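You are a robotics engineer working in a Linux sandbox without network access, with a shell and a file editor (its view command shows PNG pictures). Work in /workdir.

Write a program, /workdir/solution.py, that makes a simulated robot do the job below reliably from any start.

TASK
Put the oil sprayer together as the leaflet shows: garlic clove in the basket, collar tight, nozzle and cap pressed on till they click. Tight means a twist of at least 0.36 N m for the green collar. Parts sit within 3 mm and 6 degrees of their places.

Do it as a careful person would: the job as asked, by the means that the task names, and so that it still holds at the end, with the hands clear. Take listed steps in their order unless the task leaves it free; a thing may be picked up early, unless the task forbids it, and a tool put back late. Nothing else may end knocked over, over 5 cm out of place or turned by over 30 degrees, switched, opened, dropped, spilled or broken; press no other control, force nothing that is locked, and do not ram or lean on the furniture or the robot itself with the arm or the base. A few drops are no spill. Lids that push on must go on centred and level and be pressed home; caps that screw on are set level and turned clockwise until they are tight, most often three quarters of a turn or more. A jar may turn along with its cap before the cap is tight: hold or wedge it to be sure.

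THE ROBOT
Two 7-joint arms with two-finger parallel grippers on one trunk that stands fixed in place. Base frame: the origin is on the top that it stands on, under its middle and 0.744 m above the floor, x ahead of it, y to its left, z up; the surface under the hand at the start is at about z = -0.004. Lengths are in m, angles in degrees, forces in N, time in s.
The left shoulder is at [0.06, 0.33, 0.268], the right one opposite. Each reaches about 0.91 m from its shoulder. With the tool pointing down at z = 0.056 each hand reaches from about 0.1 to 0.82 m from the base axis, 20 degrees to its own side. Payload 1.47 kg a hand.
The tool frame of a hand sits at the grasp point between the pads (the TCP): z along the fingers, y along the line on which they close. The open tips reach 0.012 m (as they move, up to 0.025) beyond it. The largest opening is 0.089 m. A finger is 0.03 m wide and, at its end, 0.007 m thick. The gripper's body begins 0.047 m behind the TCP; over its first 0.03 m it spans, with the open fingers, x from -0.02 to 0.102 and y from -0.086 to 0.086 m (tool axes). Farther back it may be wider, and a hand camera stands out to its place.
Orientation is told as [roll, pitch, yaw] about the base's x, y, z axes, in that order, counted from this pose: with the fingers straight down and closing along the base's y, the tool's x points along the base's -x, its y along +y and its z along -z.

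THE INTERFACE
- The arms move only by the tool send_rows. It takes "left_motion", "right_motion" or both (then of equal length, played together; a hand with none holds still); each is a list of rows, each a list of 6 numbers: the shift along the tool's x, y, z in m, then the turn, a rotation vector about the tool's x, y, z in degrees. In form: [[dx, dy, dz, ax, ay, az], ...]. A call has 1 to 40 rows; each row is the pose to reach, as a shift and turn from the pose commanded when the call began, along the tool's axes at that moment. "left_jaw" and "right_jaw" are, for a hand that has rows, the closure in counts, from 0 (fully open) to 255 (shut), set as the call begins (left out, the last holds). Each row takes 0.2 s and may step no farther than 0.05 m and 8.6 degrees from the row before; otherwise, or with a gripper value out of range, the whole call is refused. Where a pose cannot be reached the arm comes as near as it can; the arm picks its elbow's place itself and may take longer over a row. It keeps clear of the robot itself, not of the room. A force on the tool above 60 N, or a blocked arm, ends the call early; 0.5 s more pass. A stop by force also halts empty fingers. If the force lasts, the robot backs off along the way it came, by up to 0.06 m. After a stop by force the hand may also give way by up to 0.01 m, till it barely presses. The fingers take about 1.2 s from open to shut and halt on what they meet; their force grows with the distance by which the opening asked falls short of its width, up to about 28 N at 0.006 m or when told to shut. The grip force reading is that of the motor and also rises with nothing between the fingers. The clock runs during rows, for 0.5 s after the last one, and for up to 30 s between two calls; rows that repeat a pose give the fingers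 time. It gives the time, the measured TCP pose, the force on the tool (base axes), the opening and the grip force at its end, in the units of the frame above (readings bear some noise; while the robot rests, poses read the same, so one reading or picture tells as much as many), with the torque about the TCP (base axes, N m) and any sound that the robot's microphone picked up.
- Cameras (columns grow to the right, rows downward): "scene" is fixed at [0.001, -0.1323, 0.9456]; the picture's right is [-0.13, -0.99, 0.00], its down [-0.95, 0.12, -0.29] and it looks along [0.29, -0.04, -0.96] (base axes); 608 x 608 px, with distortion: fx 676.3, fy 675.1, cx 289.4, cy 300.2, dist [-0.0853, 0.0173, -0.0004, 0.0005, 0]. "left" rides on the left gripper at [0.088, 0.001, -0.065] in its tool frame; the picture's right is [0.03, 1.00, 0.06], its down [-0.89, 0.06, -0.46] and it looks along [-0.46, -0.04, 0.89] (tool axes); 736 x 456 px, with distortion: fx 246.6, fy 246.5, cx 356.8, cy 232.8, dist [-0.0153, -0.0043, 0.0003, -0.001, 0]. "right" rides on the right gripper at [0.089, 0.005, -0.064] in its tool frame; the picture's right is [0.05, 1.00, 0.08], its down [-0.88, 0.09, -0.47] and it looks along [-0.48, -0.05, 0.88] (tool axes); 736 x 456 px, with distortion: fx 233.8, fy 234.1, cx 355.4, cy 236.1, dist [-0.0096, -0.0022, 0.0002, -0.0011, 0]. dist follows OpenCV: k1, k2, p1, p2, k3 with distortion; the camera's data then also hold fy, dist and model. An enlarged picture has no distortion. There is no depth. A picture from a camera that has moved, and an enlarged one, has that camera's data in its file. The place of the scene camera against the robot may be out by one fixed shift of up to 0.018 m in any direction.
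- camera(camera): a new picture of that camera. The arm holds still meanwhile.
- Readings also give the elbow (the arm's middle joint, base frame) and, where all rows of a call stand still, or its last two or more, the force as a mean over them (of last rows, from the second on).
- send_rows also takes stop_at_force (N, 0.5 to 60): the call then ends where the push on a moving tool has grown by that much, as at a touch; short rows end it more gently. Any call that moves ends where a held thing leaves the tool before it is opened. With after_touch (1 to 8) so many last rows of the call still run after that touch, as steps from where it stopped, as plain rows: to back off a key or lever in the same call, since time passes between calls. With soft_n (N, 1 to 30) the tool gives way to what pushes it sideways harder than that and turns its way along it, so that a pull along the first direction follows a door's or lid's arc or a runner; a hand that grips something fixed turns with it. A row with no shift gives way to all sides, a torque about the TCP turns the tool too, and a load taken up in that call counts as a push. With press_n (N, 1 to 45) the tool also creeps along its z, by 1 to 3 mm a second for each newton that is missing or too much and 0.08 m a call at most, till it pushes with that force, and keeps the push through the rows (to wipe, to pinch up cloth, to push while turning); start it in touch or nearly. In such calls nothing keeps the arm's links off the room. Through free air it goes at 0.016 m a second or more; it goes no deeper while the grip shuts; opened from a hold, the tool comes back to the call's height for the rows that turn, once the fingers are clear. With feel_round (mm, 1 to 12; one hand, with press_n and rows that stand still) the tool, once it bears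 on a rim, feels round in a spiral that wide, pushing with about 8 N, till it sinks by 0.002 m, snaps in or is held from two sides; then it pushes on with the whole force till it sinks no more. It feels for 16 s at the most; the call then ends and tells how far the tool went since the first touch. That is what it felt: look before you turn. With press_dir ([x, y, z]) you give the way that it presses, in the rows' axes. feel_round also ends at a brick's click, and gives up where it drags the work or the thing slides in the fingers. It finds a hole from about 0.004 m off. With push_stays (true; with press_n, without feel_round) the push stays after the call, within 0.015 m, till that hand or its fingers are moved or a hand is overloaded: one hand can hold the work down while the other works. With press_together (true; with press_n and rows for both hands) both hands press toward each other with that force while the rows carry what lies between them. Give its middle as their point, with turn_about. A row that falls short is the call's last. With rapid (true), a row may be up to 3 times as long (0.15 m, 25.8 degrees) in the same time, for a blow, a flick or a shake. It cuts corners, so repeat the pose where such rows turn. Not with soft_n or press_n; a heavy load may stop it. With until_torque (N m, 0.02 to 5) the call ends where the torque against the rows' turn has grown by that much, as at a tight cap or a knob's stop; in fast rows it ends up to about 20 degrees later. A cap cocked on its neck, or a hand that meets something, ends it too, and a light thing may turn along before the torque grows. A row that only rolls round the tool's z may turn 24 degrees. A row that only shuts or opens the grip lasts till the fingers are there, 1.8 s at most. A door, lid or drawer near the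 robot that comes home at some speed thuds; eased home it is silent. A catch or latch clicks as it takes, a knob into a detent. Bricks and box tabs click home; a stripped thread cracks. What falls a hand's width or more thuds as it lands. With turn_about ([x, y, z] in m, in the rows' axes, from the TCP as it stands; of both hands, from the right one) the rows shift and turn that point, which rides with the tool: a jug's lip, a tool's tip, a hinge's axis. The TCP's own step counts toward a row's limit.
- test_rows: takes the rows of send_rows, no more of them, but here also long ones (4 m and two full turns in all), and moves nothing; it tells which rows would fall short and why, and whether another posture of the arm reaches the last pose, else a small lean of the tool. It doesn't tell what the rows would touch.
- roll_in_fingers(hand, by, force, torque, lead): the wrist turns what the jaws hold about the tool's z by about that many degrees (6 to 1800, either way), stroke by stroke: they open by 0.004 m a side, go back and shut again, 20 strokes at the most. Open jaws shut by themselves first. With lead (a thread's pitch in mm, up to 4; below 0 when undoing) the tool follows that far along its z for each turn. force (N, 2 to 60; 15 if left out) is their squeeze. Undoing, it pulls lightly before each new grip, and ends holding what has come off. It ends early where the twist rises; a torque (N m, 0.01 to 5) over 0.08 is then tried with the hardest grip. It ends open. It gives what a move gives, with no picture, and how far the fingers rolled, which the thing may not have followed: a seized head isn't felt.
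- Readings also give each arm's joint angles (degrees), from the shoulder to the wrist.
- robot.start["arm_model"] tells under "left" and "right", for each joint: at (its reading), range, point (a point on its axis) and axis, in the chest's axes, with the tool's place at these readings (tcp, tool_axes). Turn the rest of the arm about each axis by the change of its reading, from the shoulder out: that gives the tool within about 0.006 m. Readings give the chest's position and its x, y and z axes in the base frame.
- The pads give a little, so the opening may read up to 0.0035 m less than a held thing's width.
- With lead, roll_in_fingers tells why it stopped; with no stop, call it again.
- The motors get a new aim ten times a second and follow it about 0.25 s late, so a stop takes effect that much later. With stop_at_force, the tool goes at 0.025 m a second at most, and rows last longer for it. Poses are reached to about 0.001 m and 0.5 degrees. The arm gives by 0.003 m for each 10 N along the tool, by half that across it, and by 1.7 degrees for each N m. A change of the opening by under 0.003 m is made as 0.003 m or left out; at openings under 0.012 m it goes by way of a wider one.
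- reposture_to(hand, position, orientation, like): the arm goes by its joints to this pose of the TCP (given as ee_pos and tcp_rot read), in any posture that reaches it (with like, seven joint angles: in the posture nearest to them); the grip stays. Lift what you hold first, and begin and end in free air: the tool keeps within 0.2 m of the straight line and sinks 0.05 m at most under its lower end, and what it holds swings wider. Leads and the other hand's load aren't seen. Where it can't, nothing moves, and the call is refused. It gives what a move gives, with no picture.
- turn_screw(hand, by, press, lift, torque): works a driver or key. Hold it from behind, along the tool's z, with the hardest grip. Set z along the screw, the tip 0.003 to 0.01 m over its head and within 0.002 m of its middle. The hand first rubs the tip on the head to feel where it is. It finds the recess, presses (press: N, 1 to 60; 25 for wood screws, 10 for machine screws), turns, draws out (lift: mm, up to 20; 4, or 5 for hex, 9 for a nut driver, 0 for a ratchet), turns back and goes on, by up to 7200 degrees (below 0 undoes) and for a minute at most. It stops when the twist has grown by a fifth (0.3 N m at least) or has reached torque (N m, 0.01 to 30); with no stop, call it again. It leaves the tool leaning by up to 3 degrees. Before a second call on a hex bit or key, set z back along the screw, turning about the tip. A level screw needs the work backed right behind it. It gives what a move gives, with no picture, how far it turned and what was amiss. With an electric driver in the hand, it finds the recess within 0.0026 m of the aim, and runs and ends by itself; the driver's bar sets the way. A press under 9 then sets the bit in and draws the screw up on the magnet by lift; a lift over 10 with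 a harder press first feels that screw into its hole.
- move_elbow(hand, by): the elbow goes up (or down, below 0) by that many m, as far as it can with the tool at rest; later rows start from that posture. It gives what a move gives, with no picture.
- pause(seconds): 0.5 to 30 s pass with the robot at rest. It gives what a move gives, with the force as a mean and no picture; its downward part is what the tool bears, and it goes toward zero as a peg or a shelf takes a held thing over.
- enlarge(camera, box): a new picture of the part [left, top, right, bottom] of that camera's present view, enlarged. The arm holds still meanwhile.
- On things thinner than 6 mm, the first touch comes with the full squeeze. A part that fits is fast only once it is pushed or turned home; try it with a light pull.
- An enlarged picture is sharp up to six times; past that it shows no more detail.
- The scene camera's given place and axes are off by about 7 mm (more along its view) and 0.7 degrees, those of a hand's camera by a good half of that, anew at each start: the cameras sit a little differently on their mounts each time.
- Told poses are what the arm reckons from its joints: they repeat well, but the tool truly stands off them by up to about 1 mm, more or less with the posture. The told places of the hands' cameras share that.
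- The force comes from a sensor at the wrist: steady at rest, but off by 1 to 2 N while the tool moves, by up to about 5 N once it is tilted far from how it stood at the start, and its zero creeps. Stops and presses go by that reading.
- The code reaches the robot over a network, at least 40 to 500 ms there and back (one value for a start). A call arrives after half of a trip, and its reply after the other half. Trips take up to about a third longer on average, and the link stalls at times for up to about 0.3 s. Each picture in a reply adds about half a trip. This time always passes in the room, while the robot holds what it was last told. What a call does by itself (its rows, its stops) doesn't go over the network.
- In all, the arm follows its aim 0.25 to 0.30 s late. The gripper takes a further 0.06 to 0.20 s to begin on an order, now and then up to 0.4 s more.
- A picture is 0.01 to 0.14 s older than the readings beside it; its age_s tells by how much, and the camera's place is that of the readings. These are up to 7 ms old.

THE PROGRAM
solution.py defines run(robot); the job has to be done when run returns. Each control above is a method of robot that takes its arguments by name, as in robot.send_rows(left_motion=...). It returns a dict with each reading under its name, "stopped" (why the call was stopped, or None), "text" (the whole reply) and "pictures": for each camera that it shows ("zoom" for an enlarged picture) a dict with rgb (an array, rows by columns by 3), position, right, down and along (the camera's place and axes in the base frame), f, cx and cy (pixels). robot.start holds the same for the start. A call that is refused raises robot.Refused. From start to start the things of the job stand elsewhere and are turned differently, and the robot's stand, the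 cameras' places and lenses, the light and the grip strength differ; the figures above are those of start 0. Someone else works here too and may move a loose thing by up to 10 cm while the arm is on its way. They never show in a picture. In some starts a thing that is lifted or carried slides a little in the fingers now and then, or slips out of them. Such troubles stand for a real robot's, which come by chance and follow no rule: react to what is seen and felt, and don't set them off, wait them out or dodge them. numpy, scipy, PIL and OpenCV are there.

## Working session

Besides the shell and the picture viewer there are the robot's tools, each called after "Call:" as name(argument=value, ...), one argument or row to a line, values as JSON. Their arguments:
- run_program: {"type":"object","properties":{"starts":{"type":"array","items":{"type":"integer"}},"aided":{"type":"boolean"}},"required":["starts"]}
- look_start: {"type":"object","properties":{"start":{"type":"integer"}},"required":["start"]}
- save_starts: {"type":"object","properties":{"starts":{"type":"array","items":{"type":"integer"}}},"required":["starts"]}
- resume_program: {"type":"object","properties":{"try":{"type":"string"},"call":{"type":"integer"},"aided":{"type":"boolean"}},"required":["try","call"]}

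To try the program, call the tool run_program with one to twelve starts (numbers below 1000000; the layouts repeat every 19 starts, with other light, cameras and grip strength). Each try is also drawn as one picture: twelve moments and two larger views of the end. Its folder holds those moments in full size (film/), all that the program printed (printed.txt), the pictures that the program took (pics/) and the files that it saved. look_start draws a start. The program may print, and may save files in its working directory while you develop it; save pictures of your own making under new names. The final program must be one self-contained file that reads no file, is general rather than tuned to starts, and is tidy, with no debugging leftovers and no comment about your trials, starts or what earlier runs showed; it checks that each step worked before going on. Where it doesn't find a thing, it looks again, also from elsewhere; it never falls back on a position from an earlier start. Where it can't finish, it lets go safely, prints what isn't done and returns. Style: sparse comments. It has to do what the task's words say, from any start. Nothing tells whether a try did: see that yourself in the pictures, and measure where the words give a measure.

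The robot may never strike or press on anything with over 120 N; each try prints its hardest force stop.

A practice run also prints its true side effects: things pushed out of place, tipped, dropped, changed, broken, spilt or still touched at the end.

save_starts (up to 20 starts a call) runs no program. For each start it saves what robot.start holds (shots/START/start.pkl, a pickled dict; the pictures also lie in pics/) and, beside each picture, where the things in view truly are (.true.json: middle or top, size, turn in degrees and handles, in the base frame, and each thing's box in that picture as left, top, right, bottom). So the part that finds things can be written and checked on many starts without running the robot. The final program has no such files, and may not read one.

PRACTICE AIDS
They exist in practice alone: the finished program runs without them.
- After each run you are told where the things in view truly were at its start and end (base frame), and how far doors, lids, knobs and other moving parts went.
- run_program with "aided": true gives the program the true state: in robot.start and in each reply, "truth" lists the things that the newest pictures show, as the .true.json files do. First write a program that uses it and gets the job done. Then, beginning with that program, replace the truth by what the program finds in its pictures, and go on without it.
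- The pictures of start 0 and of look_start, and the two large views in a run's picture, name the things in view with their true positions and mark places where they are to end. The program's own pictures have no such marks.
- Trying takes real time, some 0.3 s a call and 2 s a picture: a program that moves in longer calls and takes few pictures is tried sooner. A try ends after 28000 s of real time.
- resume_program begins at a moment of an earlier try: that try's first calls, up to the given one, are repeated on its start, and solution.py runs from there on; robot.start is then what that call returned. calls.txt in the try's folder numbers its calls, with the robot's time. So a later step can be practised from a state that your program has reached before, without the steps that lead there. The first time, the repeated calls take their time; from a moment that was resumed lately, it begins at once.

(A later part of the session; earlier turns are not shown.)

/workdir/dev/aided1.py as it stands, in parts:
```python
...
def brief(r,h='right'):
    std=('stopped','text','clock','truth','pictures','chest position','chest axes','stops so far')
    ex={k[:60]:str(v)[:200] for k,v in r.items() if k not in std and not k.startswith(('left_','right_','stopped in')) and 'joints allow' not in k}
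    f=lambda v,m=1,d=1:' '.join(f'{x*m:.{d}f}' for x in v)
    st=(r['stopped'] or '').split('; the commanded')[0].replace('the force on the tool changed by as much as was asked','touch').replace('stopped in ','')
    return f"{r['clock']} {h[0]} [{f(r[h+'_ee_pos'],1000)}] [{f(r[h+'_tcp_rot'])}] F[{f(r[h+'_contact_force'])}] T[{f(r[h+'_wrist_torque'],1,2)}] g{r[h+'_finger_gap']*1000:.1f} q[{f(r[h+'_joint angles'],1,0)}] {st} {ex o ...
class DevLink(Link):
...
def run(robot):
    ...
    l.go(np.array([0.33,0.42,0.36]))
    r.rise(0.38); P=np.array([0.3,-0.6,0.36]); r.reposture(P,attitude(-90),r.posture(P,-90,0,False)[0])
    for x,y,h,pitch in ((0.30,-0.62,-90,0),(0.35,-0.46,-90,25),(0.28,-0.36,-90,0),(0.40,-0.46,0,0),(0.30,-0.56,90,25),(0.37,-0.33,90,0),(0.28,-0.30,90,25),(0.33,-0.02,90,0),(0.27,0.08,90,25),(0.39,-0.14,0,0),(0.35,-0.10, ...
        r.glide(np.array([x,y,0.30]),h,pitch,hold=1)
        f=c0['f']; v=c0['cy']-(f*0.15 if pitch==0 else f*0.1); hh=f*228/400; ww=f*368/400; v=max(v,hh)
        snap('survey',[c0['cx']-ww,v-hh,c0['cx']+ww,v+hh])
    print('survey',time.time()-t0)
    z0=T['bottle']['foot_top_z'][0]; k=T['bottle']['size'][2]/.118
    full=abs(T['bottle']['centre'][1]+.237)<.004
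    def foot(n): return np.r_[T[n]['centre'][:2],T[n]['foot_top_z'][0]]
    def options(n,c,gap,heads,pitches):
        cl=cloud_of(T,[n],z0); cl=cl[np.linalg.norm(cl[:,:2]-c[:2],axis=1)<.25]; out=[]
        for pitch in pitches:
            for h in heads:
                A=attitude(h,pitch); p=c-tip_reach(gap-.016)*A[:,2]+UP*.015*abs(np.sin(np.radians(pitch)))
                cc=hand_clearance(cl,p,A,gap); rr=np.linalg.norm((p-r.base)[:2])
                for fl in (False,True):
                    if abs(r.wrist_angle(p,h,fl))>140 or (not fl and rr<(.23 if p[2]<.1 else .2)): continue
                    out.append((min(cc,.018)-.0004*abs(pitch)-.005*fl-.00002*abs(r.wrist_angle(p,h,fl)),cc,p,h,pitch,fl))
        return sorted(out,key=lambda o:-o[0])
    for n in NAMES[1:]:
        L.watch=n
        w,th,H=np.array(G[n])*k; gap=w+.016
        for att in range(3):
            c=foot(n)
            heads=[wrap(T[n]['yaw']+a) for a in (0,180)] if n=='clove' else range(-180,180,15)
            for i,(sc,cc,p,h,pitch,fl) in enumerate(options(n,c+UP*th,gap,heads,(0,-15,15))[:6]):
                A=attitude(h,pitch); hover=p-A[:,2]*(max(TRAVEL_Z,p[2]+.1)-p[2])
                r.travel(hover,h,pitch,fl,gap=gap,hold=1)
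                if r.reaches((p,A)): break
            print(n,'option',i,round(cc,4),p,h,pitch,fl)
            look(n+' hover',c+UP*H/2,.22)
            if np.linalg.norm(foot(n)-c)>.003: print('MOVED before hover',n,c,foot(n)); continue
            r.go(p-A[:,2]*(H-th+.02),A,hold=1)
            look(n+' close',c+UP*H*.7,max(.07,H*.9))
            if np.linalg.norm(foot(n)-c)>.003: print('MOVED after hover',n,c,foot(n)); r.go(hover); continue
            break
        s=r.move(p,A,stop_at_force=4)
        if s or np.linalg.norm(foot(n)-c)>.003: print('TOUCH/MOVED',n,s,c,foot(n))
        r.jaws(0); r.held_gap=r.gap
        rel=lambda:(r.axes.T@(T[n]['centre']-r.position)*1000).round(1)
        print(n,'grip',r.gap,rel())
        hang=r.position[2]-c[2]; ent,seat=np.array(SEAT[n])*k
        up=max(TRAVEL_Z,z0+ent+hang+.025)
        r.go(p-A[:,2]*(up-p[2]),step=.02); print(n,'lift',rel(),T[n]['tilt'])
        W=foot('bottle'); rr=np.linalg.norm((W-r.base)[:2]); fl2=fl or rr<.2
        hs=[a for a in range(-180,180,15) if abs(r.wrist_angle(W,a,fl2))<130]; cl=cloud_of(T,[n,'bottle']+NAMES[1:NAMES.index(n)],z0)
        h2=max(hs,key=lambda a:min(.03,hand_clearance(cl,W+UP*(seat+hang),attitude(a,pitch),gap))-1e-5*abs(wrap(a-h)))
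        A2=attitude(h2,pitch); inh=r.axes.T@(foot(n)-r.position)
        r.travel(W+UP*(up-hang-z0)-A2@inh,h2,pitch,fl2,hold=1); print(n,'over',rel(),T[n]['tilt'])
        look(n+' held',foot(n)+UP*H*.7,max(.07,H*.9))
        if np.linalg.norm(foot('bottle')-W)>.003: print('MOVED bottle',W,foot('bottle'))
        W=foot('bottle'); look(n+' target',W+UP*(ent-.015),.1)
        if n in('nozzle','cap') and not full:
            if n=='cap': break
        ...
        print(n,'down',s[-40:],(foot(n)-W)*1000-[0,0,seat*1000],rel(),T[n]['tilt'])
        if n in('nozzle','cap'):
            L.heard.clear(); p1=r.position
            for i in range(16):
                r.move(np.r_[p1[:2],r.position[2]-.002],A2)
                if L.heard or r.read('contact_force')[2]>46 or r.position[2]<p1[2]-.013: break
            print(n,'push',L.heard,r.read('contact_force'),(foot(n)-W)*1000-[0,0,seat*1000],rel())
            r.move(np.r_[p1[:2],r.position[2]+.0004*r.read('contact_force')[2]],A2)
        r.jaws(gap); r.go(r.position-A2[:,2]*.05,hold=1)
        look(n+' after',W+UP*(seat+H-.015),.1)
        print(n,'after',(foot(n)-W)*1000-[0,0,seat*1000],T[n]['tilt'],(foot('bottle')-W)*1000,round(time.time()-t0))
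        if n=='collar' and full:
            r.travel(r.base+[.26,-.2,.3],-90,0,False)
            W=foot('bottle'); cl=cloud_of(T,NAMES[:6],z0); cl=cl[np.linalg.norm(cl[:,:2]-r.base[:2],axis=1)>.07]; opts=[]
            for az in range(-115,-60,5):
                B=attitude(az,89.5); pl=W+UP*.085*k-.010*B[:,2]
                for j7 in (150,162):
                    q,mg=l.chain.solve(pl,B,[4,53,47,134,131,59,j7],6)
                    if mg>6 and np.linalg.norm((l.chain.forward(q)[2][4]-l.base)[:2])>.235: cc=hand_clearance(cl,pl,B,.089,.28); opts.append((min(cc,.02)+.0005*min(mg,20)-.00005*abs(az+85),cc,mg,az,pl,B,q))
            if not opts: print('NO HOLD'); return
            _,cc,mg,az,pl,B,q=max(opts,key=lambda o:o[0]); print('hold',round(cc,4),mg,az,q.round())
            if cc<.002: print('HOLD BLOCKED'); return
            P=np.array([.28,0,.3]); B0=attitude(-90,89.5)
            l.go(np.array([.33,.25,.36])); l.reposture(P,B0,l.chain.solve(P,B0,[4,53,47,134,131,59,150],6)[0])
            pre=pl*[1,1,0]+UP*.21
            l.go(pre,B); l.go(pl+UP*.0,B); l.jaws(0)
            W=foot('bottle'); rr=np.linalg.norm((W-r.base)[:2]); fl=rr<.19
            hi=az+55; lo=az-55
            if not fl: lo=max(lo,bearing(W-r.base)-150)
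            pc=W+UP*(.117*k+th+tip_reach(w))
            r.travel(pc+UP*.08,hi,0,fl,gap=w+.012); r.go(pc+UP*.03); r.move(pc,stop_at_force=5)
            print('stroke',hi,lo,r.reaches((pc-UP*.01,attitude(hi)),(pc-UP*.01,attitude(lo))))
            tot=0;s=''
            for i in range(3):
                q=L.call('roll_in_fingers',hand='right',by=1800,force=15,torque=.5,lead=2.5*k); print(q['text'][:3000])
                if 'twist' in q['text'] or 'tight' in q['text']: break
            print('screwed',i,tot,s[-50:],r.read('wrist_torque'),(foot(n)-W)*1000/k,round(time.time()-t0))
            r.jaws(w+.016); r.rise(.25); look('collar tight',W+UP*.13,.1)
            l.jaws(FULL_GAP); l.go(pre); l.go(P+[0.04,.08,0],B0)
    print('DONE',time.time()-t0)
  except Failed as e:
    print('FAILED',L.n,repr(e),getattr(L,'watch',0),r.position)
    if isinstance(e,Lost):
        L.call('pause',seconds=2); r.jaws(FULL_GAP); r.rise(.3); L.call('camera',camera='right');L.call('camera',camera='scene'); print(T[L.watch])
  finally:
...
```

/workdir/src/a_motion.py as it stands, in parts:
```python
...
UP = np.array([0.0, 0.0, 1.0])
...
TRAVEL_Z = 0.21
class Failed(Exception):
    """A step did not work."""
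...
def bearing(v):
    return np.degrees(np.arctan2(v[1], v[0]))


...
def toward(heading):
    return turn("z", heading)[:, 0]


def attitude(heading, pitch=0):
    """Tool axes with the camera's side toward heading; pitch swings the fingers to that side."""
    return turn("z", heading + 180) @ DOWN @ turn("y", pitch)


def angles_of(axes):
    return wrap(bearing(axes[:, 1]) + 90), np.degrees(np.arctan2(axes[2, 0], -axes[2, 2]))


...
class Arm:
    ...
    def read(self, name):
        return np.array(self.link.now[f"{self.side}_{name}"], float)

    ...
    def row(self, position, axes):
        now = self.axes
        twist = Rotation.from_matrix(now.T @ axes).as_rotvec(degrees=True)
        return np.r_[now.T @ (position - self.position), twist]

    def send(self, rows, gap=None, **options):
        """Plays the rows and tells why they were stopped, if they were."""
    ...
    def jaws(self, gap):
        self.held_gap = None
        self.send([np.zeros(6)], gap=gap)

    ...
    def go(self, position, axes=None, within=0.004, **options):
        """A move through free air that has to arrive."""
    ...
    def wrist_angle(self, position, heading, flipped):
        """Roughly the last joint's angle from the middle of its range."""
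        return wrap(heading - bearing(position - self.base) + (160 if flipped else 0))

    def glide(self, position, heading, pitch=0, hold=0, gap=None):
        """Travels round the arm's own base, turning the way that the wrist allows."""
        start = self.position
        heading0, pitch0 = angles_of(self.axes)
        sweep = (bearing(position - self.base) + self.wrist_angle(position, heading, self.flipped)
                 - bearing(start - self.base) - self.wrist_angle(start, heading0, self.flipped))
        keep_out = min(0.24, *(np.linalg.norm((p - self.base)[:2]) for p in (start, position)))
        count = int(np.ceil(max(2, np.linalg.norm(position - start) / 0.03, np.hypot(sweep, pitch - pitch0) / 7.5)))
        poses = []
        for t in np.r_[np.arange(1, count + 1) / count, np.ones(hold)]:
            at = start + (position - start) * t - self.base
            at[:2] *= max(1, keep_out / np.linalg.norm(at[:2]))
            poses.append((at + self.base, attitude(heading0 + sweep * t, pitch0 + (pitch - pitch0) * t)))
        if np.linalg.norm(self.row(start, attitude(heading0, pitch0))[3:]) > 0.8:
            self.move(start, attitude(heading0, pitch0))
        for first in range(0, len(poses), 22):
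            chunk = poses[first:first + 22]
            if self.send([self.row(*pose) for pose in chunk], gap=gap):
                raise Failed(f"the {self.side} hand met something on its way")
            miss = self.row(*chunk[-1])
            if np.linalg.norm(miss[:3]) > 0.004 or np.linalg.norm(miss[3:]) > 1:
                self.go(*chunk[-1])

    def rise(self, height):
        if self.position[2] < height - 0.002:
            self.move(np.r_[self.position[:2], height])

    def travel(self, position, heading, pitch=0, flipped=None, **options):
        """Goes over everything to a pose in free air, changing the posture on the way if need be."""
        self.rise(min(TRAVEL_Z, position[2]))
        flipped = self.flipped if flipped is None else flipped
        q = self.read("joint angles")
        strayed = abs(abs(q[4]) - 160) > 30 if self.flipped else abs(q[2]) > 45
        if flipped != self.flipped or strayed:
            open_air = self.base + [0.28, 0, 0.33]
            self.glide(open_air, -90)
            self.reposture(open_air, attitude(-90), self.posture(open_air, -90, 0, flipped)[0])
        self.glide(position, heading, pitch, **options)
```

View /workdir/runs/015_start7/film.png

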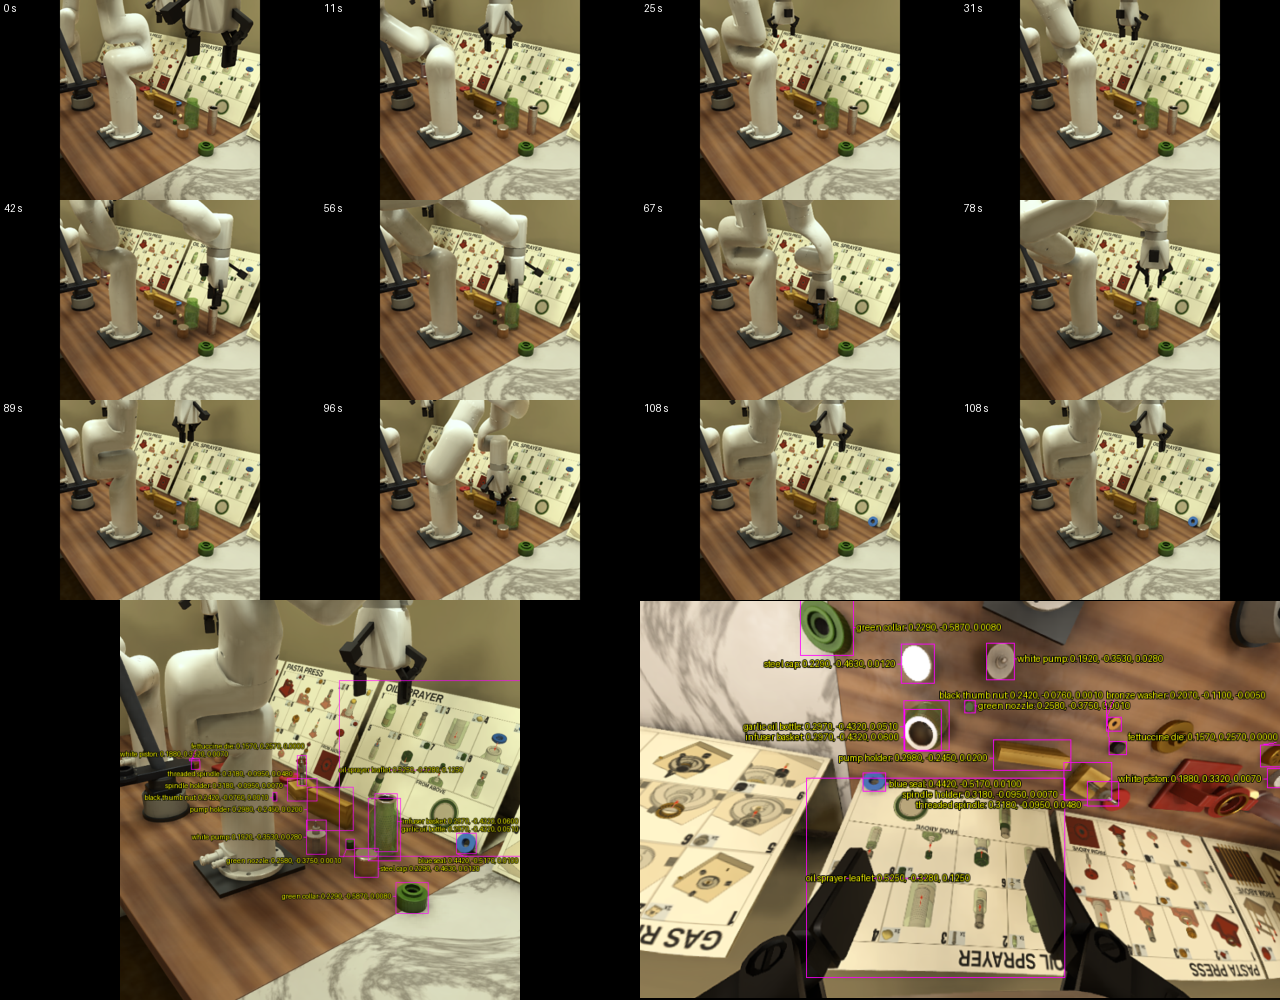

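```bash
cd /workdir && python3 - <<'E'
s=open('src/a_motion.py').read()
a=s.index("    def glide("); b=s.index("    def rise(")
s=s[:a]+'''    def radius(self, position):
        return np.linalg.norm((position - self.base)[:2])

    def glide(self, position, heading, pitch=0, hold=0, gap=None, step=0.035):
        """Travels and turns well away from the arm's own base, the way that the wrist allows."""
        def outside(point):
            return point + (point - self.base) * [1, 1, 0] * max(0, 0.22 / self.radius(point) - 1)

        def leg(a, b, least=0):
            count = int(np.ceil(max(least, np.linalg.norm(b - a) / step)))
            return [(a + (b - a) * (i + 1) / count, (i + 1) / count) for i in range(count)]

        start, goal = self.position, attitude(heading, pitch)
        heading0, pitch0 = angles_of(self.axes)
        sweep = (bearing(position - self.base) + self.wrist_angle(position, heading, self.flipped)
                 - bearing(start - self.base) - self.wrist_angle(start, heading0, self.flipped))
        poses = [(at, attitude(heading0, pitch0)) for at, _ in leg(start, outside(start))]
        poses += [(outside(at), attitude(heading0 + sweep * t, pitch0 + (pitch - pitch0) * t))
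                  for at, t in leg(outside(start), outside(position), max(1, np.hypot(sweep, pitch - pitch0) / 7.8))]
        poses += [(at, goal) for at, _ in leg(outside(position), position)] + [(position, goal)] * hold
        for first in range(0, len(poses), 22):
            chunk = poses[first:first + 22]
            if self.send([self.row(*pose) for pose in chunk], gap=gap):
                raise Failed(f"the {self.side} hand met something on its way")
            miss = self.row(*chunk[-1])
            if np.linalg.norm(miss[:3]) > 0.004 or np.linalg.norm(miss[3:]) > 0.75:
                self.go(*chunk[-1])

'''+s[b:]
s=s.replace("if flipped != self.flipped or strayed:","if not self.held_gap and (flipped != self.flipped or strayed):")
s=s.replace("abs(q[2]) > 45","abs(q[2]) > 55")
open('src/a_motion.py','w').write(s)
s=open('dev/aided1.py').read()
s=s.replace("full=abs(T['bottle']['centre'][1]+.237)<.004","full=True")
s=s.replace("(not fl and rr<(.23 if p[2]<.1 else .2)): continue","(not fl and (rr<(.23 if p[2]<.1 else .195) or r.radius(foot('bottle'))<.195)) or r.radius(p+A@[.112,0,-.08])<.1 or r.radius(p+A@[0,0,-.1])<.127: continue")
s=s.replace("hover=p-A[:,2]*(max(TRAVEL_Z,p[2]+.1)-p[2])","hover=np.r_[p[:2],max(TRAVEL_Z,p[2]+.1)]")
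s=s.replace("r.go(p-A[:,2]*(H-th+.02),A,hold=1)","r.go(p+UP*(H-th+.02),A,hold=1)")
s=s.replace("r.go(p-A[:,2]*(up-p[2]),step=.02)","r.go(p+UP*(up-p[2]),step=.03)")
s=s.replace("fl2=fl or rr<.2","fl2=fl")
s=s.replace("if abs(r.wrist_angle(W,a,fl2))<130]","if abs(r.wrist_angle(W,a,fl2))<130 and r.radius(W+.112*toward(a))>.11]")
s=s.replace("r.go(r.position-A2[:,2]*.05,hold=1)","r.go(r.position+UP*.05,hold=1)")
s=s.replace("            if not opts: print('NO HOLD'); return","            if not opts: print('NO HOLD'); full=False; continue")
s=s.replace("print('HOLD BLOCKED'); return","print('HOLD BLOCKED'); full=False; continue")
s=s.replace("if 'twist' in q['text'] or 'tight' in q['text']: break","if T[n]['foot_top_z'][0]-z0<.1095*k: break")
s=s.replace("            print('screwed'","""            r.jaws(0)
            for j in range(2):
                s=r.send([[0,0,0,0,0,1.*(j+1)] for j in range(15)],until_torque=.45); print('check',T[n]['yaw'],brief(L.now))
            print('screwed'""")
open('dev/aided1.py','w').write(s)
E
```

```text
(no output)
```

Call:
run_program(
  starts=[9,10,11,12,13,14,15,16,17,18,19,22],
  aided=true,
)

```text
start 9: the program ran to its end; ended at 270 s after 146 calls; force stops 0; side effects: none; picture: runs/016_start9/film.png
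truly, at the start (base frame, m): garlic oil bottle middle [0.328, -0.412, 0.051], turned -98.0 degrees; infuser basket middle [0.423, -0.208, 0.045], turned 165.0 degrees; peeled garlic clove middle [0.332, -0.485, 0.0], turned -20.0 degrees; blue seal middle [0.255, -0.213, -0.002], turned -114.0 degrees; white pump middle [0.217, -0.407, 0.028], turned -154.0 degrees; green collar middle [0.185, -0.56, 0.009], turned -107.0 degrees; green nozzle middle [0.317, -0.354, 0.001], turned 35.0 degrees; steel cap middle [0.37, -0.591, 0.012], turned -92.0 degrees; threaded spindle middle [0.398, -0.102, 0.052], turned 97.0 degrees; bronze press head middle [0.332, 0.01, 0.008], turned 78.0 degrees; black thumb nut middle [0.328, -0.094, 0.002], turned 41.0 degrees; spindle holder middle [0.398, -0.102, 0.009], turned -83.0 degrees; bronze washer middle [0.274, -0.083, -0.004], turned -117.0 degrees; red hand grip middle [0.42, 0.002, 0.001], turned -70.0 degrees; pasta press stand middle [0.393, 0.15, 0.033], turned -95.0 degrees; pasta press leaflet middle [0.6, 0.062, 0.128], turned -96.0 degrees
truly, at the end (base frame, m): garlic oil bottle middle [0.328, -0.414, 0.051], turned -98.0 degrees; infuser basket middle [0.328, -0.414, 0.059], turned 165.0 degrees; peeled garlic clove middle [0.325, -0.416, 0.018], turned -51.0 degrees; blue seal middle [0.328, -0.414, 0.111], turned -120.0 degrees; white pump middle [0.327, -0.414, 0.111], turned -155.0 degrees; green collar middle [0.328, -0.414, 0.114], turned -150.0 degrees; green nozzle middle [0.317, -0.354, 0.001], turned 35.0 degrees; steel cap middle [0.37, -0.591, 0.012], turned -92.0 degrees; threaded spindle middle [0.398, -0.102, 0.052], turned 97.0 degrees; pump holder middle [0.334, -0.248, 0.004], turned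 -89.0 degrees; black thumb nut middle [0.328, -0.094, 0.002], turned 41.0 degrees; spindle holder middle [0.398, -0.102, 0.009], turned -83.0 degrees; oil sprayer leaflet middle [0.554, -0.385, 0.128], turned -96.0 degrees; bronze washer middle [0.274, -0.083, -0.004], turned -117.0 degrees; bronze press head middle [0.332, 0.01, 0.008], turned 78.0 degrees; red hand grip middle [0.42, 0.002, 0.001], turned -70.0 degrees

start 10: the program ran to its end; ended at 383 s after 195 calls; force stops 0; side effects: none; picture: runs/016_start10/film.png
truly, at the start (base frame, m): garlic oil bottle middle [0.283, -0.261, 0.052], turned -98.0 degrees; infuser basket middle [0.393, -0.099, 0.047], turned 76.0 degrees; peeled garlic clove middle [0.439, -0.119, 0.003], turned -175.0 degrees; blue seal middle [0.284, -0.09, 0.001], turned 16.0 degrees; white pump middle [0.355, -0.357, 0.03], turned -85.0 degrees; green collar middle [0.388, -0.416, 0.011], turned -38.0 degrees; green nozzle middle [0.254, -0.433, 0.004], turned 123.0 degrees; steel cap middle [0.233, -0.345, 0.014], turned -38.0 degrees; threaded spindle middle [0.418, -0.036, 0.055], turned 84.0 degrees; spindle holder middle [0.418, -0.036, 0.012], turned -96.0 degrees; black thumb nut middle [0.348, -0.039, 0.005], turned 90.0 degrees; bronze press head middle [0.349, 0.059, 0.011], turned 96.0 degrees; red hand grip middle [0.436, 0.058, 0.003], turned -113.0 degrees; bronze washer middle [0.292, -0.029, -0.002], turned -92.0 degrees; oil sprayer leaflet middle [0.548, -0.335, 0.119], turned -95.0 degrees; pasta press leaflet middle [0.591, 0.122, 0.119], turned -97.0 degrees
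truly, at the end (base frame, m): garlic oil bottle middle [0.284, -0.261, 0.052], turned -98.0 degrees; infuser basket middle [0.284, -0.261, 0.06], turned 75.0 degrees; blue seal middle [0.284, -0.261, 0.11], turned 17.0 degrees; white pump middle [0.284, -0.262, 0.111], turned -85.0 degrees; green collar middle [0.284, -0.261, 0.114], turned 95.0 degrees; green nozzle middle [0.284, -0.262, 0.145], turned 123.0 degrees; steel cap middle [0.284, -0.261, 0.141], turned -39.0 degrees; pump holder middle [0.394, -0.233, 0.006], turned -96.0 degrees; threaded spindle middle [0.418, -0.036, 0.055], turned 84.0 degrees; bronze press head middle [0.349, 0.059, 0.011], turned 96.0 degrees; oil sprayer leaflet middle [0.548, -0.335, 0.119], turned -95.0 degrees; black thumb nut middle [0.348, -0.039, 0.005], turned 90.0 degrees; pasta press stand middle [0.394, 0.198, 0.037], turned -60.0 degrees; bronze washer middle [0.292, -0.029, -0.002], turned -92.0 degrees; red hand grip middle [0.436, 0.058, 0.003], turned -113.0 degrees; spindle holder middle [0.418, -0.036, 0.012], turned -96.0 degrees

start 11: the program ran to its end; ended at 310 s after 198 calls; force stops 0; side effects: none; picture: runs/016_start11/film.png
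truly, at the start (base frame, m): garlic oil bottle middle [0.267, -0.328, 0.053], turned 148.0 degrees; infuser basket middle [0.264, -0.175, 0.048], turned -137.0 degrees; peeled garlic clove middle [0.422, -0.298, 0.003], turned 91.0 degrees; blue seal middle [0.403, -0.388, 0.001], turned -140.0 degrees; white pump middle [0.373, -0.311, 0.03], turned 25.0 degrees; green collar middle [0.397, -0.527, 0.012], turned 87.0 degrees; green nozzle middle [0.301, -0.067, 0.004], turned -169.0 degrees; steel cap middle [0.286, -0.415, 0.015], turned -102.0 degrees; threaded spindle middle [0.392, -0.045, 0.049], turned 82.0 degrees; pasta press leaflet middle [0.581, 0.147, 0.135], turned -90.0 degrees; spindle holder middle [0.392, -0.045, 0.01], turned -98.0 degrees; red hand grip middle [0.39, 0.058, 0.003], turned -75.0 degrees; black thumb nut middle [0.332, 0.006, 0.004], turned 134.0 degrees; bronze press head middle [0.303, 0.065, 0.01], turned 102.0 degrees; bronze washer middle [0.27, -0.003, -0.001], turned -91.0 degrees; pump holder middle [0.353, -0.19, 0.007], turned -96.0 degrees
truly, at the end (base frame, m): garlic oil bottle middle [0.267, -0.328, 0.053], turned 149.0 degrees; infuser basket middle [0.267, -0.327, 0.061], turned -133.0 degrees; peeled garlic clove middle [0.271, -0.326, 0.02], turned 103.0 degrees; blue seal middle [0.266, -0.328, 0.112], turned -140.0 degrees; white pump middle [0.266, -0.327, 0.113], turned 26.0 degrees; green collar middle [0.267, -0.328, 0.115], turned 174.0 degrees; green nozzle middle [0.267, -0.327, 0.152], turned -166.0 degrees; steel cap middle [0.267, -0.327, 0.145], turned -104.0 degrees; pump holder middle [0.353, -0.19, 0.007], turned -96.0 degrees; threaded spindle middle [0.392, -0.045, 0.049], turned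 82.0 degrees; bronze press head middle [0.303, 0.065, 0.01], turned 102.0 degrees; black thumb nut middle [0.332, 0.006, 0.004], turned 134.0 degrees; red hand grip middle [0.39, 0.058, 0.003], turned -75.0 degrees; pasta press stand middle [0.35, 0.201, 0.039], turned -76.0 degrees; bronze washer middle [0.27, -0.003, -0.001], turned -91.0 degrees; spindle holder middle [0.392, -0.045, 0.01], turned -98.0 degrees

start 12: the program ran to its end; ended at 308 s after 148 calls; force stops 0; side effects: none; picture: runs/016_start12/film.png
truly, at the start (base frame, m): garlic oil bottle middle [0.365, -0.325, 0.06], turned 61.0 degrees; infuser basket middle [0.253, -0.125, 0.054], turned -166.0 degrees; peeled garlic clove middle [0.265, -0.494, 0.006], turned -15.0 degrees; blue seal middle [0.245, -0.31, 0.004], turned -122.0 degrees; white pump middle [0.392, -0.418, 0.036], turned -84.0 degrees; green collar middle [0.45, -0.458, 0.015], turned -97.0 degrees; green nozzle middle [0.288, -0.452, 0.007], turned 94.0 degrees; steel cap middle [0.437, -0.291, 0.019], turned 123.0 degrees; threaded spindle middle [0.407, -0.04, 0.051], turned 111.0 degrees; spindle holder middle [0.407, -0.04, 0.013], turned -69.0 degrees; red hand grip middle [0.376, 0.044, 0.005], turned -99.0 degrees; black thumb nut middle [0.311, -0.076, 0.007], turned 100.0 degrees; bronze washer middle [0.308, -0.026, 0.001], turned -139.0 degrees; bronze press head middle [0.286, 0.034, 0.012], turned 85.0 degrees; pasta press leaflet middle [0.549, 0.139, 0.132], turned -85.0 degrees; pump holder middle [0.362, -0.19, 0.01], turned -71.0 degrees
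truly, at the end (base frame, m): garlic oil bottle middle [0.365, -0.326, 0.06], turned 61.0 degrees; infuser basket middle [0.365, -0.327, 0.069], turned -168.0 degrees; peeled garlic clove middle [0.364, -0.326, 0.025], turned -14.0 degrees; blue seal middle [0.366, -0.327, 0.124], turned -120.0 degrees; white pump middle [0.366, -0.327, 0.125], turned -84.0 degrees; green collar middle [0.365, -0.326, 0.129], turned -113.0 degrees; green nozzle middle [0.288, -0.452, 0.007], turned 94.0 degrees; steel cap middle [0.437, -0.291, 0.019], turned 123.0 degrees; pump holder middle [0.362, -0.19, 0.01], turned -71.0 degrees; threaded spindle middle [0.407, -0.04, 0.051], turned 111.0 degrees; oil sprayer leaflet middle [0.592, -0.309, 0.132], turned -85.0 degrees; pasta press stand middle [0.333, 0.168, 0.041], turned -63.0 degrees; bronze press head middle [0.286, 0.034, 0.012], turned 85.0 degrees; red hand grip middle [0.376, 0.044, 0.005], turned -99.0 degrees; pasta press leaflet middle [0.549, 0.139, 0.132], turned -85.0 degrees; bronze washer middle [0.308, -0.026, 0.001], turned -139.0 degrees

start 13: the program ran to its end; ended at 271 s after 140 calls; force stops 0; side effects: the hand isn't clear of spray collar; picture: runs/016_start13/film.png
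truly, at the start (base frame, m): garlic oil bottle middle [0.21, -0.275, 0.052], turned 2.0 degrees; infuser basket middle [0.372, -0.152, 0.047], turned 156.0 degrees; peeled garlic clove middle [0.303, -0.41, -0.001], turned 133.0 degrees; blue seal middle [0.213, -0.133, -0.003], turned -64.0 degrees; white pump middle [0.233, -0.371, 0.028], turned 8.0 degrees; green collar middle [0.352, -0.333, 0.008], turned -100.0 degrees; green nozzle middle [0.209, -0.438, 0.0], turned 78.0 degrees; steel cap middle [0.295, -0.487, 0.012], turned -55.0 degrees; threaded spindle middle [0.365, -0.04, 0.049], turned 78.0 degrees; spindle holder middle [0.365, -0.04, 0.007], turned -102.0 degrees; pasta press leaflet middle [0.523, 0.125, 0.119], turned -92.0 degrees; red hand grip middle [0.338, 0.054, -0.001], turned -114.0 degrees; black thumb nut middle [0.26, -0.008, 0.0], turned 80.0 degrees; bronze washer middle [0.223, -0.05, -0.006], turned -97.0 degrees; pump holder middle [0.293, -0.191, 0.003], turned -92.0 degrees; bronze press head middle [0.226, 0.053, 0.006], turned 88.0 degrees
truly, at the end (base frame, m): garlic oil bottle middle [0.21, -0.273, 0.052], turned 3.0 degrees; infuser basket middle [0.209, -0.273, 0.061], turned -174.0 degrees; peeled garlic clove middle [0.21, -0.272, 0.018], turned 133.0 degrees; blue seal middle [0.209, -0.273, 0.116], turned -109.0 degrees; white pump middle [0.209, -0.273, 0.117], turned 25.0 degrees; green collar middle [0.21, -0.273, 0.12], turned -75.0 degrees; green nozzle middle [0.209, -0.438, 0.0], turned 78.0 degrees; steel cap middle [0.295, -0.487, 0.012], turned -55.0 degrees; pump holder middle [0.293, -0.191, 0.003], turned -92.0 degrees; bronze washer middle [0.223, -0.05, -0.006], turned -97.0 degrees; threaded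 spindle middle [0.365, -0.04, 0.049], turned 78.0 degrees; oil sprayer leaflet middle [0.507, -0.341, 0.119], turned -91.0 degrees; black thumb nut middle [0.26, -0.008, 0.0], turned 80.0 degrees; spindle holder middle [0.365, -0.04, 0.007], turned -102.0 degrees; bronze press head middle [0.226, 0.053, 0.006], turned 88.0 degrees; red hand grip middle [0.338, 0.054, -0.001], turned -114.0 degrees

start 14: the program ran to its end; ended at 336 s after 153 calls; force stops 0; side effects: none; picture: runs/016_start14/film.png
truly, at the start (base frame, m): garlic oil bottle middle [0.245, -0.177, 0.057], turned -150.0 degrees; infuser basket middle [0.388, -0.252, 0.052], turned -16.0 degrees; peeled garlic clove middle [0.356, -0.473, 0.004], turned 178.0 degrees; blue seal middle [0.385, -0.315, 0.003], turned -56.0 degrees; white pump middle [0.234, -0.073, 0.033], turned -39.0 degrees; green collar middle [0.286, -0.352, 0.013], turned -94.0 degrees; green nozzle middle [0.226, -0.367, 0.006], turned -156.0 degrees; steel cap middle [0.202, -0.444, 0.017], turned -106.0 degrees; threaded spindle middle [0.373, 0.003, 0.052], turned 103.0 degrees; spindle holder middle [0.373, 0.003, 0.012], turned -77.0 degrees; black thumb nut middle [0.297, -0.017, 0.006], turned 108.0 degrees; pump holder middle [0.336, -0.144, 0.008], turned -97.0 degrees; red hand grip middle [0.413, 0.094, 0.004], turned -75.0 degrees; bronze press head middle [0.287, 0.084, 0.011], turned 92.0 degrees; pasta press leaflet middle [0.572, 0.142, 0.129], turned -95.0 degrees; bronze washer middle [0.245, 0.013, -0.001], turned -95.0 degrees
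truly, at the end (base frame, m): garlic oil bottle middle [0.245, -0.175, 0.057], turned -151.0 degrees; infuser basket middle [0.245, -0.175, 0.066], turned -16.0 degrees; peeled garlic clove middle [0.244, -0.171, 0.023], turned 180.0 degrees; blue seal middle [0.245, -0.175, 0.12], turned -58.0 degrees; white pump middle [0.245, -0.175, 0.121], turned -39.0 degrees; green collar middle [0.245, -0.175, 0.125], turned -81.0 degrees; green nozzle middle [0.226, -0.367, 0.006], turned -156.0 degrees; steel cap middle [0.202, -0.444, 0.017], turned -106.0 degrees; pump holder middle [0.336, -0.144, 0.008], turned -97.0 degrees; threaded spindle middle [0.373, 0.003, 0.052], turned 103.0 degrees; bronze press head middle [0.287, 0.084, 0.011], turned 92.0 degrees; black thumb nut middle [0.297, -0.017, 0.006], turned 108.0 degrees; spindle holder middle [0.373, 0.003, 0.012], turned -77.0 degrees; red hand grip middle [0.413, 0.094, 0.004], turned -75.0 degrees; bronze washer middle [0.245, 0.013, -0.001], turned -95.0 degrees; pasta press stand middle [0.326, 0.223, 0.039], turned -91.0 degrees

start 15: the program ran to its end; ended at 261 s after 144 calls; force stops 0; side effects: none; picture: runs/016_start15/film.png
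truly, at the start (base frame, m): garlic oil bottle middle [0.301, -0.407, 0.047], turned 88.0 degrees; infuser basket middle [0.388, -0.354, 0.042], turned -158.0 degrees; peeled garlic clove middle [0.294, -0.151, -0.002], turned 90.0 degrees; blue seal middle [0.304, -0.321, -0.004], turned -66.0 degrees; white pump middle [0.444, -0.199, 0.029], turned 173.0 degrees; green collar middle [0.317, -0.507, 0.006], turned 33.0 degrees; green nozzle middle [0.443, -0.566, -0.001], turned -146.0 degrees; steel cap middle [0.431, -0.415, 0.01], turned 84.0 degrees; threaded spindle middle [0.44, -0.114, 0.05], turned 89.0 degrees; pasta press leaflet middle [0.628, 0.059, 0.117], turned -91.0 degrees; oil sprayer leaflet middle [0.604, -0.379, 0.117], turned -94.0 degrees; red hand grip middle [0.469, -0.03, -0.002], turned -45.0 degrees; spindle holder middle [0.44, -0.114, 0.007], turned -91.0 degrees; pasta press stand middle [0.399, 0.11, 0.03], turned -54.0 degrees; bronze press head middle [0.339, -0.032, 0.006], turned 96.0 degrees; black thumb nut middle [0.373, -0.142, 0.0], turned 77.0 degrees
truly, at the end (base frame, m): garlic oil bottle middle [0.302, -0.407, 0.047], turned 85.0 degrees; infuser basket middle [0.301, -0.407, 0.055], turned -162.0 degrees; peeled garlic clove middle [0.299, -0.404, 0.015], turned 44.0 degrees; blue seal middle [0.301, -0.407, 0.105], turned -72.0 degrees; white pump middle [0.301, -0.407, 0.106], turned 167.0 degrees; green collar middle [0.302, -0.407, 0.108], turned 2.0 degrees; green nozzle middle [0.443, -0.566, -0.001], turned -146.0 degrees; steel cap middle [0.431, -0.415, 0.01], turned 84.0 degrees; pasta press stand middle [0.399, 0.11, 0.03], turned -54.0 degrees; bronze press head middle [0.339, -0.032, 0.006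], turned 96.0 degrees; oil sprayer leaflet middle [0.604, -0.379, 0.117], turned -94.0 degrees; threaded spindle middle [0.44, -0.114, 0.05], turned 89.0 degrees; fettuccine die middle [0.347, 0.235, -0.001], turned -90.0 degrees; pump holder middle [0.432, -0.226, 0.001], turned -105.0 degrees; red hand grip middle [0.469, -0.03, -0.002], turned -45.0 degrees; bronze washer middle [0.311, -0.104, -0.006], turned -89.0 degrees

start 16: the program ran to its end; ended at 99 s after 76 calls; force stops 0; side effects: spray basket was dropped, not set down; picture: runs/016_start16/film.png
truly, at the start (base frame, m): garlic oil bottle middle [0.271, -0.215, 0.059], turned -105.0 degrees; infuser basket middle [0.263, -0.125, 0.054], turned 88.0 degrees; peeled garlic clove middle [0.453, -0.258, 0.006], turned -60.0 degrees; blue seal middle [0.323, -0.328, 0.005], turned -111.0 degrees; white pump middle [0.434, -0.143, 0.035], turned 71.0 degrees; green collar middle [0.303, -0.419, 0.015], turned -102.0 degrees; green nozzle middle [0.332, -0.487, 0.008], turned -164.0 degrees; steel cap middle [0.383, -0.463, 0.019], turned 88.0 degrees; threaded spindle middle [0.398, -0.048, 0.059], turned 89.0 degrees; black thumb nut middle [0.33, -0.014, 0.008], turned 92.0 degrees; spindle holder middle [0.398, -0.048, 0.015], turned -91.0 degrees; bronze press head middle [0.292, 0.044, 0.014], turned 89.0 degrees; oil sprayer leaflet middle [0.577, -0.315, 0.132], turned -92.0 degrees; bronze washer middle [0.274, -0.049, 0.002], turned -96.0 degrees; pump holder middle [0.363, -0.176, 0.028], turned -66.0 degrees; red hand grip middle [0.401, 0.045, 0.006], turned -106.0 degrees
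truly, at the end (base frame, m):

start 17: the program ran to its end; ended at 366 s after 195 calls; force stops 0; side effects: none; picture: runs/016_start17/film.png
truly, at the start (base frame, m): garlic oil bottle middle [0.281, -0.15, 0.057], turned 48.0 degrees; infuser basket middle [0.255, -0.35, 0.051], turned 94.0 degrees; peeled garlic clove middle [0.383, -0.366, 0.005], turned 13.0 degrees; blue seal middle [0.444, -0.136, 0.003], turned 179.0 degrees; white pump middle [0.452, -0.343, 0.033], turned 32.0 degrees; green collar middle [0.359, -0.46, 0.014], turned -172.0 degrees; green nozzle middle [0.269, -0.273, 0.006], turned 59.0 degrees; steel cap middle [0.309, -0.415, 0.017], turned -115.0 degrees; threaded spindle middle [0.412, -0.018, 0.053], turned 68.0 degrees; spindle holder middle [0.412, -0.018, 0.013], turned -112.0 degrees; black thumb nut middle [0.341, 0.004, 0.006], turned 60.0 degrees; red hand grip middle [0.404, 0.081, 0.005], turned -117.0 degrees; bronze washer middle [0.291, -0.051, 0.0], turned -43.0 degrees; pump holder middle [0.367, -0.176, 0.009], turned -91.0 degrees; bronze press head middle [0.279, 0.086, 0.012], turned 103.0 degrees; pasta press leaflet middle [0.575, 0.166, 0.131], turned -88.0 degrees
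truly, at the end (base frame, m): garlic oil bottle middle [0.28, -0.15, 0.057], turned 48.0 degrees; infuser basket middle [0.28, -0.149, 0.065], turned 94.0 degrees; peeled garlic clove middle [0.28, -0.151, 0.023], turned 9.0 degrees; blue seal middle [0.279, -0.149, 0.118], turned 178.0 degrees; white pump middle [0.279, -0.149, 0.119], turned 31.0 degrees; green collar middle [0.28, -0.15, 0.122], turned -72.0 degrees; green nozzle middle [0.279, -0.149, 0.154], turned 59.0 degrees; steel cap middle [0.28, -0.15, 0.151], turned -115.0 degrees; pump holder middle [0.367, -0.176, 0.009], turned -91.0 degrees; bronze washer middle [0.291, -0.051, 0.0], turned -43.0 degrees; threaded spindle middle [0.412, -0.018, 0.053], turned 68.0 degrees; black thumb nut middle [0.341, 0.004, 0.006], turned 60.0 degrees; spindle holder middle [0.412, -0.018, 0.013], turned -112.0 degrees; bronze press head middle [0.279, 0.086, 0.012], turned 103.0 degrees; red hand grip middle [0.404, 0.081, 0.005], turned -117.0 degrees; pasta press stand middle [0.37, 0.199, 0.038], turned -89.0 degrees

start 18: the program ran to its end; ended at 189 s after 144 calls; force stops 0; side effects: spray cap is still touched; picture: runs/016_start18/film.png
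truly, at the start (base frame, m): garlic oil bottle middle [0.404, -0.522, 0.057], turned -87.0 degrees; infuser basket middle [0.452, -0.314, 0.052], turned -39.0 degrees; peeled garlic clove middle [0.499, -0.41, 0.005], turned 120.0 degrees; blue seal middle [0.463, -0.151, 0.004], turned 73.0 degrees; white pump middle [0.475, -0.223, 0.034], turned 97.0 degrees; green collar middle [0.27, -0.485, 0.014], turned 130.0 degrees; green nozzle middle [0.317, -0.429, 0.007], turned 77.0 degrees; steel cap middle [0.271, -0.346, 0.018], turned -90.0 degrees; threaded spindle middle [0.43, -0.053, 0.053], turned 109.0 degrees; black thumb nut middle [0.324, -0.013, 0.007], turned 73.0 degrees; bronze washer middle [0.287, -0.058, 0.001], turned -74.0 degrees; bronze press head middle [0.287, 0.04, 0.012], turned 96.0 degrees; spindle holder middle [0.43, -0.053, 0.013], turned -71.0 degrees; oil sprayer leaflet middle [0.619, -0.289, 0.123], turned -84.0 degrees; red hand grip middle [0.401, 0.057, 0.006], turned -62.0 degrees; pump holder middle [0.378, -0.18, 0.009], turned -71.0 degrees
truly, at the end (base frame, m): garlic oil bottle middle [0.405, -0.521, 0.057], turned -87.0 degrees; infuser basket middle [0.405, -0.521, 0.066], turned -43.0 degrees; peeled garlic clove middle [0.408, -0.52, 0.023], turned 116.0 degrees; blue seal middle [0.405, -0.522, 0.119], turned 79.0 degrees; white pump middle [0.405, -0.521, 0.12], turned 94.0 degrees; green collar middle [0.405, -0.521, 0.13], turned 130.0 degrees; green nozzle middle [0.316, -0.429, 0.007], turned 78.0 degrees; steel cap middle [0.405, -0.521, 0.208], turned -90.0 degrees; oil sprayer leaflet middle [0.619, -0.289, 0.123], turned -84.0 degrees; gas ring leaflet middle [0.648, -0.742, 0.123], turned -75.0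 degrees; white piston middle [0.234, 0.396, 0.013], turned -44.0 degrees; fettuccine die middle [0.282, 0.335, 0.006], turned -43.0 degrees; pump holder middle [0.378, -0.18, 0.009], turned -71.0 degrees; pasta press stand middle [0.333, 0.162, 0.042], turned -46.0 degrees

start 19: the program ran to its end; ended at 130 s after 81 calls; force stops 0; side effects: spray seal is still touched; picture: runs/016_start19/film.png
truly, at the start (base frame, m): garlic oil bottle middle [0.246, -0.009, 0.055], turned 112.0 degrees; infuser basket middle [0.225, -0.135, 0.049], turned 9.0 degrees; peeled garlic clove middle [0.364, -0.38, 0.003], turned -146.0 degrees; blue seal middle [0.25, -0.31, 0.001], turned -92.0 degrees; white pump middle [0.308, -0.199, 0.031], turned -4.0 degrees; green collar middle [0.332, -0.261, 0.012], turned 171.0 degrees; green nozzle middle [0.44, 0.006, 0.004], turned 148.0 degrees; steel cap middle [0.2, -0.405, 0.015], turned -159.0 degrees; threaded spindle middle [0.403, 0.063, 0.054], turned 116.0 degrees; oil sprayer leaflet middle [0.54, -0.242, 0.12], turned -95.0 degrees; spindle holder middle [0.403, 0.063, 0.011], turned -64.0 degrees; pasta press leaflet middle [0.569, 0.204, 0.12], turned -89.0 degrees; black thumb nut middle [0.326, 0.05, 0.005], turned 100.0 degrees; pump holder middle [0.372, -0.103, 0.007], turned -113.0 degrees; red hand grip middle [0.378, 0.15, 0.003], turned -95.0 degrees; bronze press head middle [0.269, 0.141, 0.01], turned 96.0 degrees
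truly, at the end (base frame, m): garlic oil bottle middle [0.246, -0.007, 0.055], turned 112.0 degrees; infuser basket middle [0.246, -0.006, 0.063], turned 2.0 degrees; peeled garlic clove middle [0.246, -0.001, 0.022], turned -179.0 degrees; blue seal middle [0.248, -0.014, 0.19], turned -91.0 degrees; white pump middle [0.308, -0.199, 0.031], turned -4.0 degrees; green collar middle [0.332, -0.261, 0.012], turned 171.0 degrees; green nozzle middle [0.44, 0.006, 0.004], turned 148.0 degrees; steel cap middle [0.2, -0.405, 0.015], turned -159.0 degrees; bronze washer middle [0.219, 0.057, -0.002], turned -116.0 degrees; black thumb nut middle [0.326, 0.05, 0.005], turned 100.0 degrees; threaded spindle middle [0.403, 0.063, 0.054], turned 116.0 degrees; pump holder middle [0.372, -0.103, 0.007], turned -113.0 degrees; bronze press head middle [0.269, 0.141, 0.01], turned 96.0 degrees; spindle holder middle [0.403, 0.063, 0.011], turned -64.0 degrees; red hand grip middle [0.378, 0.15, 0.003], turned -95.0 degrees; fettuccine die middle [0.288, 0.433, 0.003], turned -101.0 degrees

start 22: the program ran to its end; ended at 336 s after 190 calls; force stops 0; side effects: none; picture: runs/016_start22/film.png
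truly, at the start (base frame, m): garlic oil bottle middle [0.235, -0.237, 0.052], turned 99.0 degrees; infuser basket middle [0.28, -0.062, 0.046], turned 75.0 degrees; peeled garlic clove middle [0.27, -0.316, 0.003], turned -24.0 degrees; blue seal middle [0.295, -0.266, 0.001], turned 105.0 degrees; white pump middle [0.355, -0.262, 0.03], turned 161.0 degrees; green collar middle [0.393, -0.332, 0.011], turned -14.0 degrees; green nozzle middle [0.388, -0.398, 0.004], turned -42.0 degrees; steel cap middle [0.249, -0.448, 0.015], turned 89.0 degrees; threaded spindle middle [0.413, 0.014, 0.052], turned 67.0 degrees; spindle holder middle [0.413, 0.014, 0.011], turned -113.0 degrees; pump holder middle [0.388, -0.139, 0.007], turned -104.0 degrees; black thumb nut middle [0.347, 0.05, 0.005], turned 73.0 degrees; oil sprayer leaflet middle [0.562, -0.262, 0.135], turned -93.0 degrees; bronze washer middle [0.272, 0.018, -0.001], turned -123.0 degrees; red hand grip middle [0.406, 0.11, 0.004], turned -95.0 degrees; bronze press head middle [0.3, 0.106, 0.01], turned 93.0 degrees
truly, at the end (base frame, m): garlic oil bottle middle [0.235, -0.235, 0.052], turned 96.0 degrees; infuser basket middle [0.235, -0.235, 0.059], turned 71.0 degrees; peeled garlic clove middle [0.234, -0.234, 0.02], turned -39.0 degrees; blue seal middle [0.235, -0.235, 0.109], turned 103.0 degrees; white pump middle [0.235, -0.236, 0.11], turned 158.0 degrees; green collar middle [0.235, -0.235, 0.112], turned 72.0 degrees; green nozzle middle [0.235, -0.236, 0.142], turned -42.0 degrees; steel cap middle [0.235, -0.235, 0.139], turned 88.0 degrees; pump holder middle [0.388, -0.139, 0.007], turned -104.0 degrees; threaded spindle middle [0.413, 0.014, 0.052], turned 67.0 degrees;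 bronze press head middle [0.3, 0.106, 0.01], turned 93.0 degrees; black thumb nut middle [0.347, 0.05, 0.005], turned 73.0 degrees; red hand grip middle [0.406, 0.11, 0.004], turned -95.0 degrees; spindle holder middle [0.413, 0.014, 0.011], turned -113.0 degrees; bronze washer middle [0.272, 0.018, -0.001], turned -123.0 degrees; pasta press stand middle [0.335, 0.257, 0.039], turned -95.0 degrees
```

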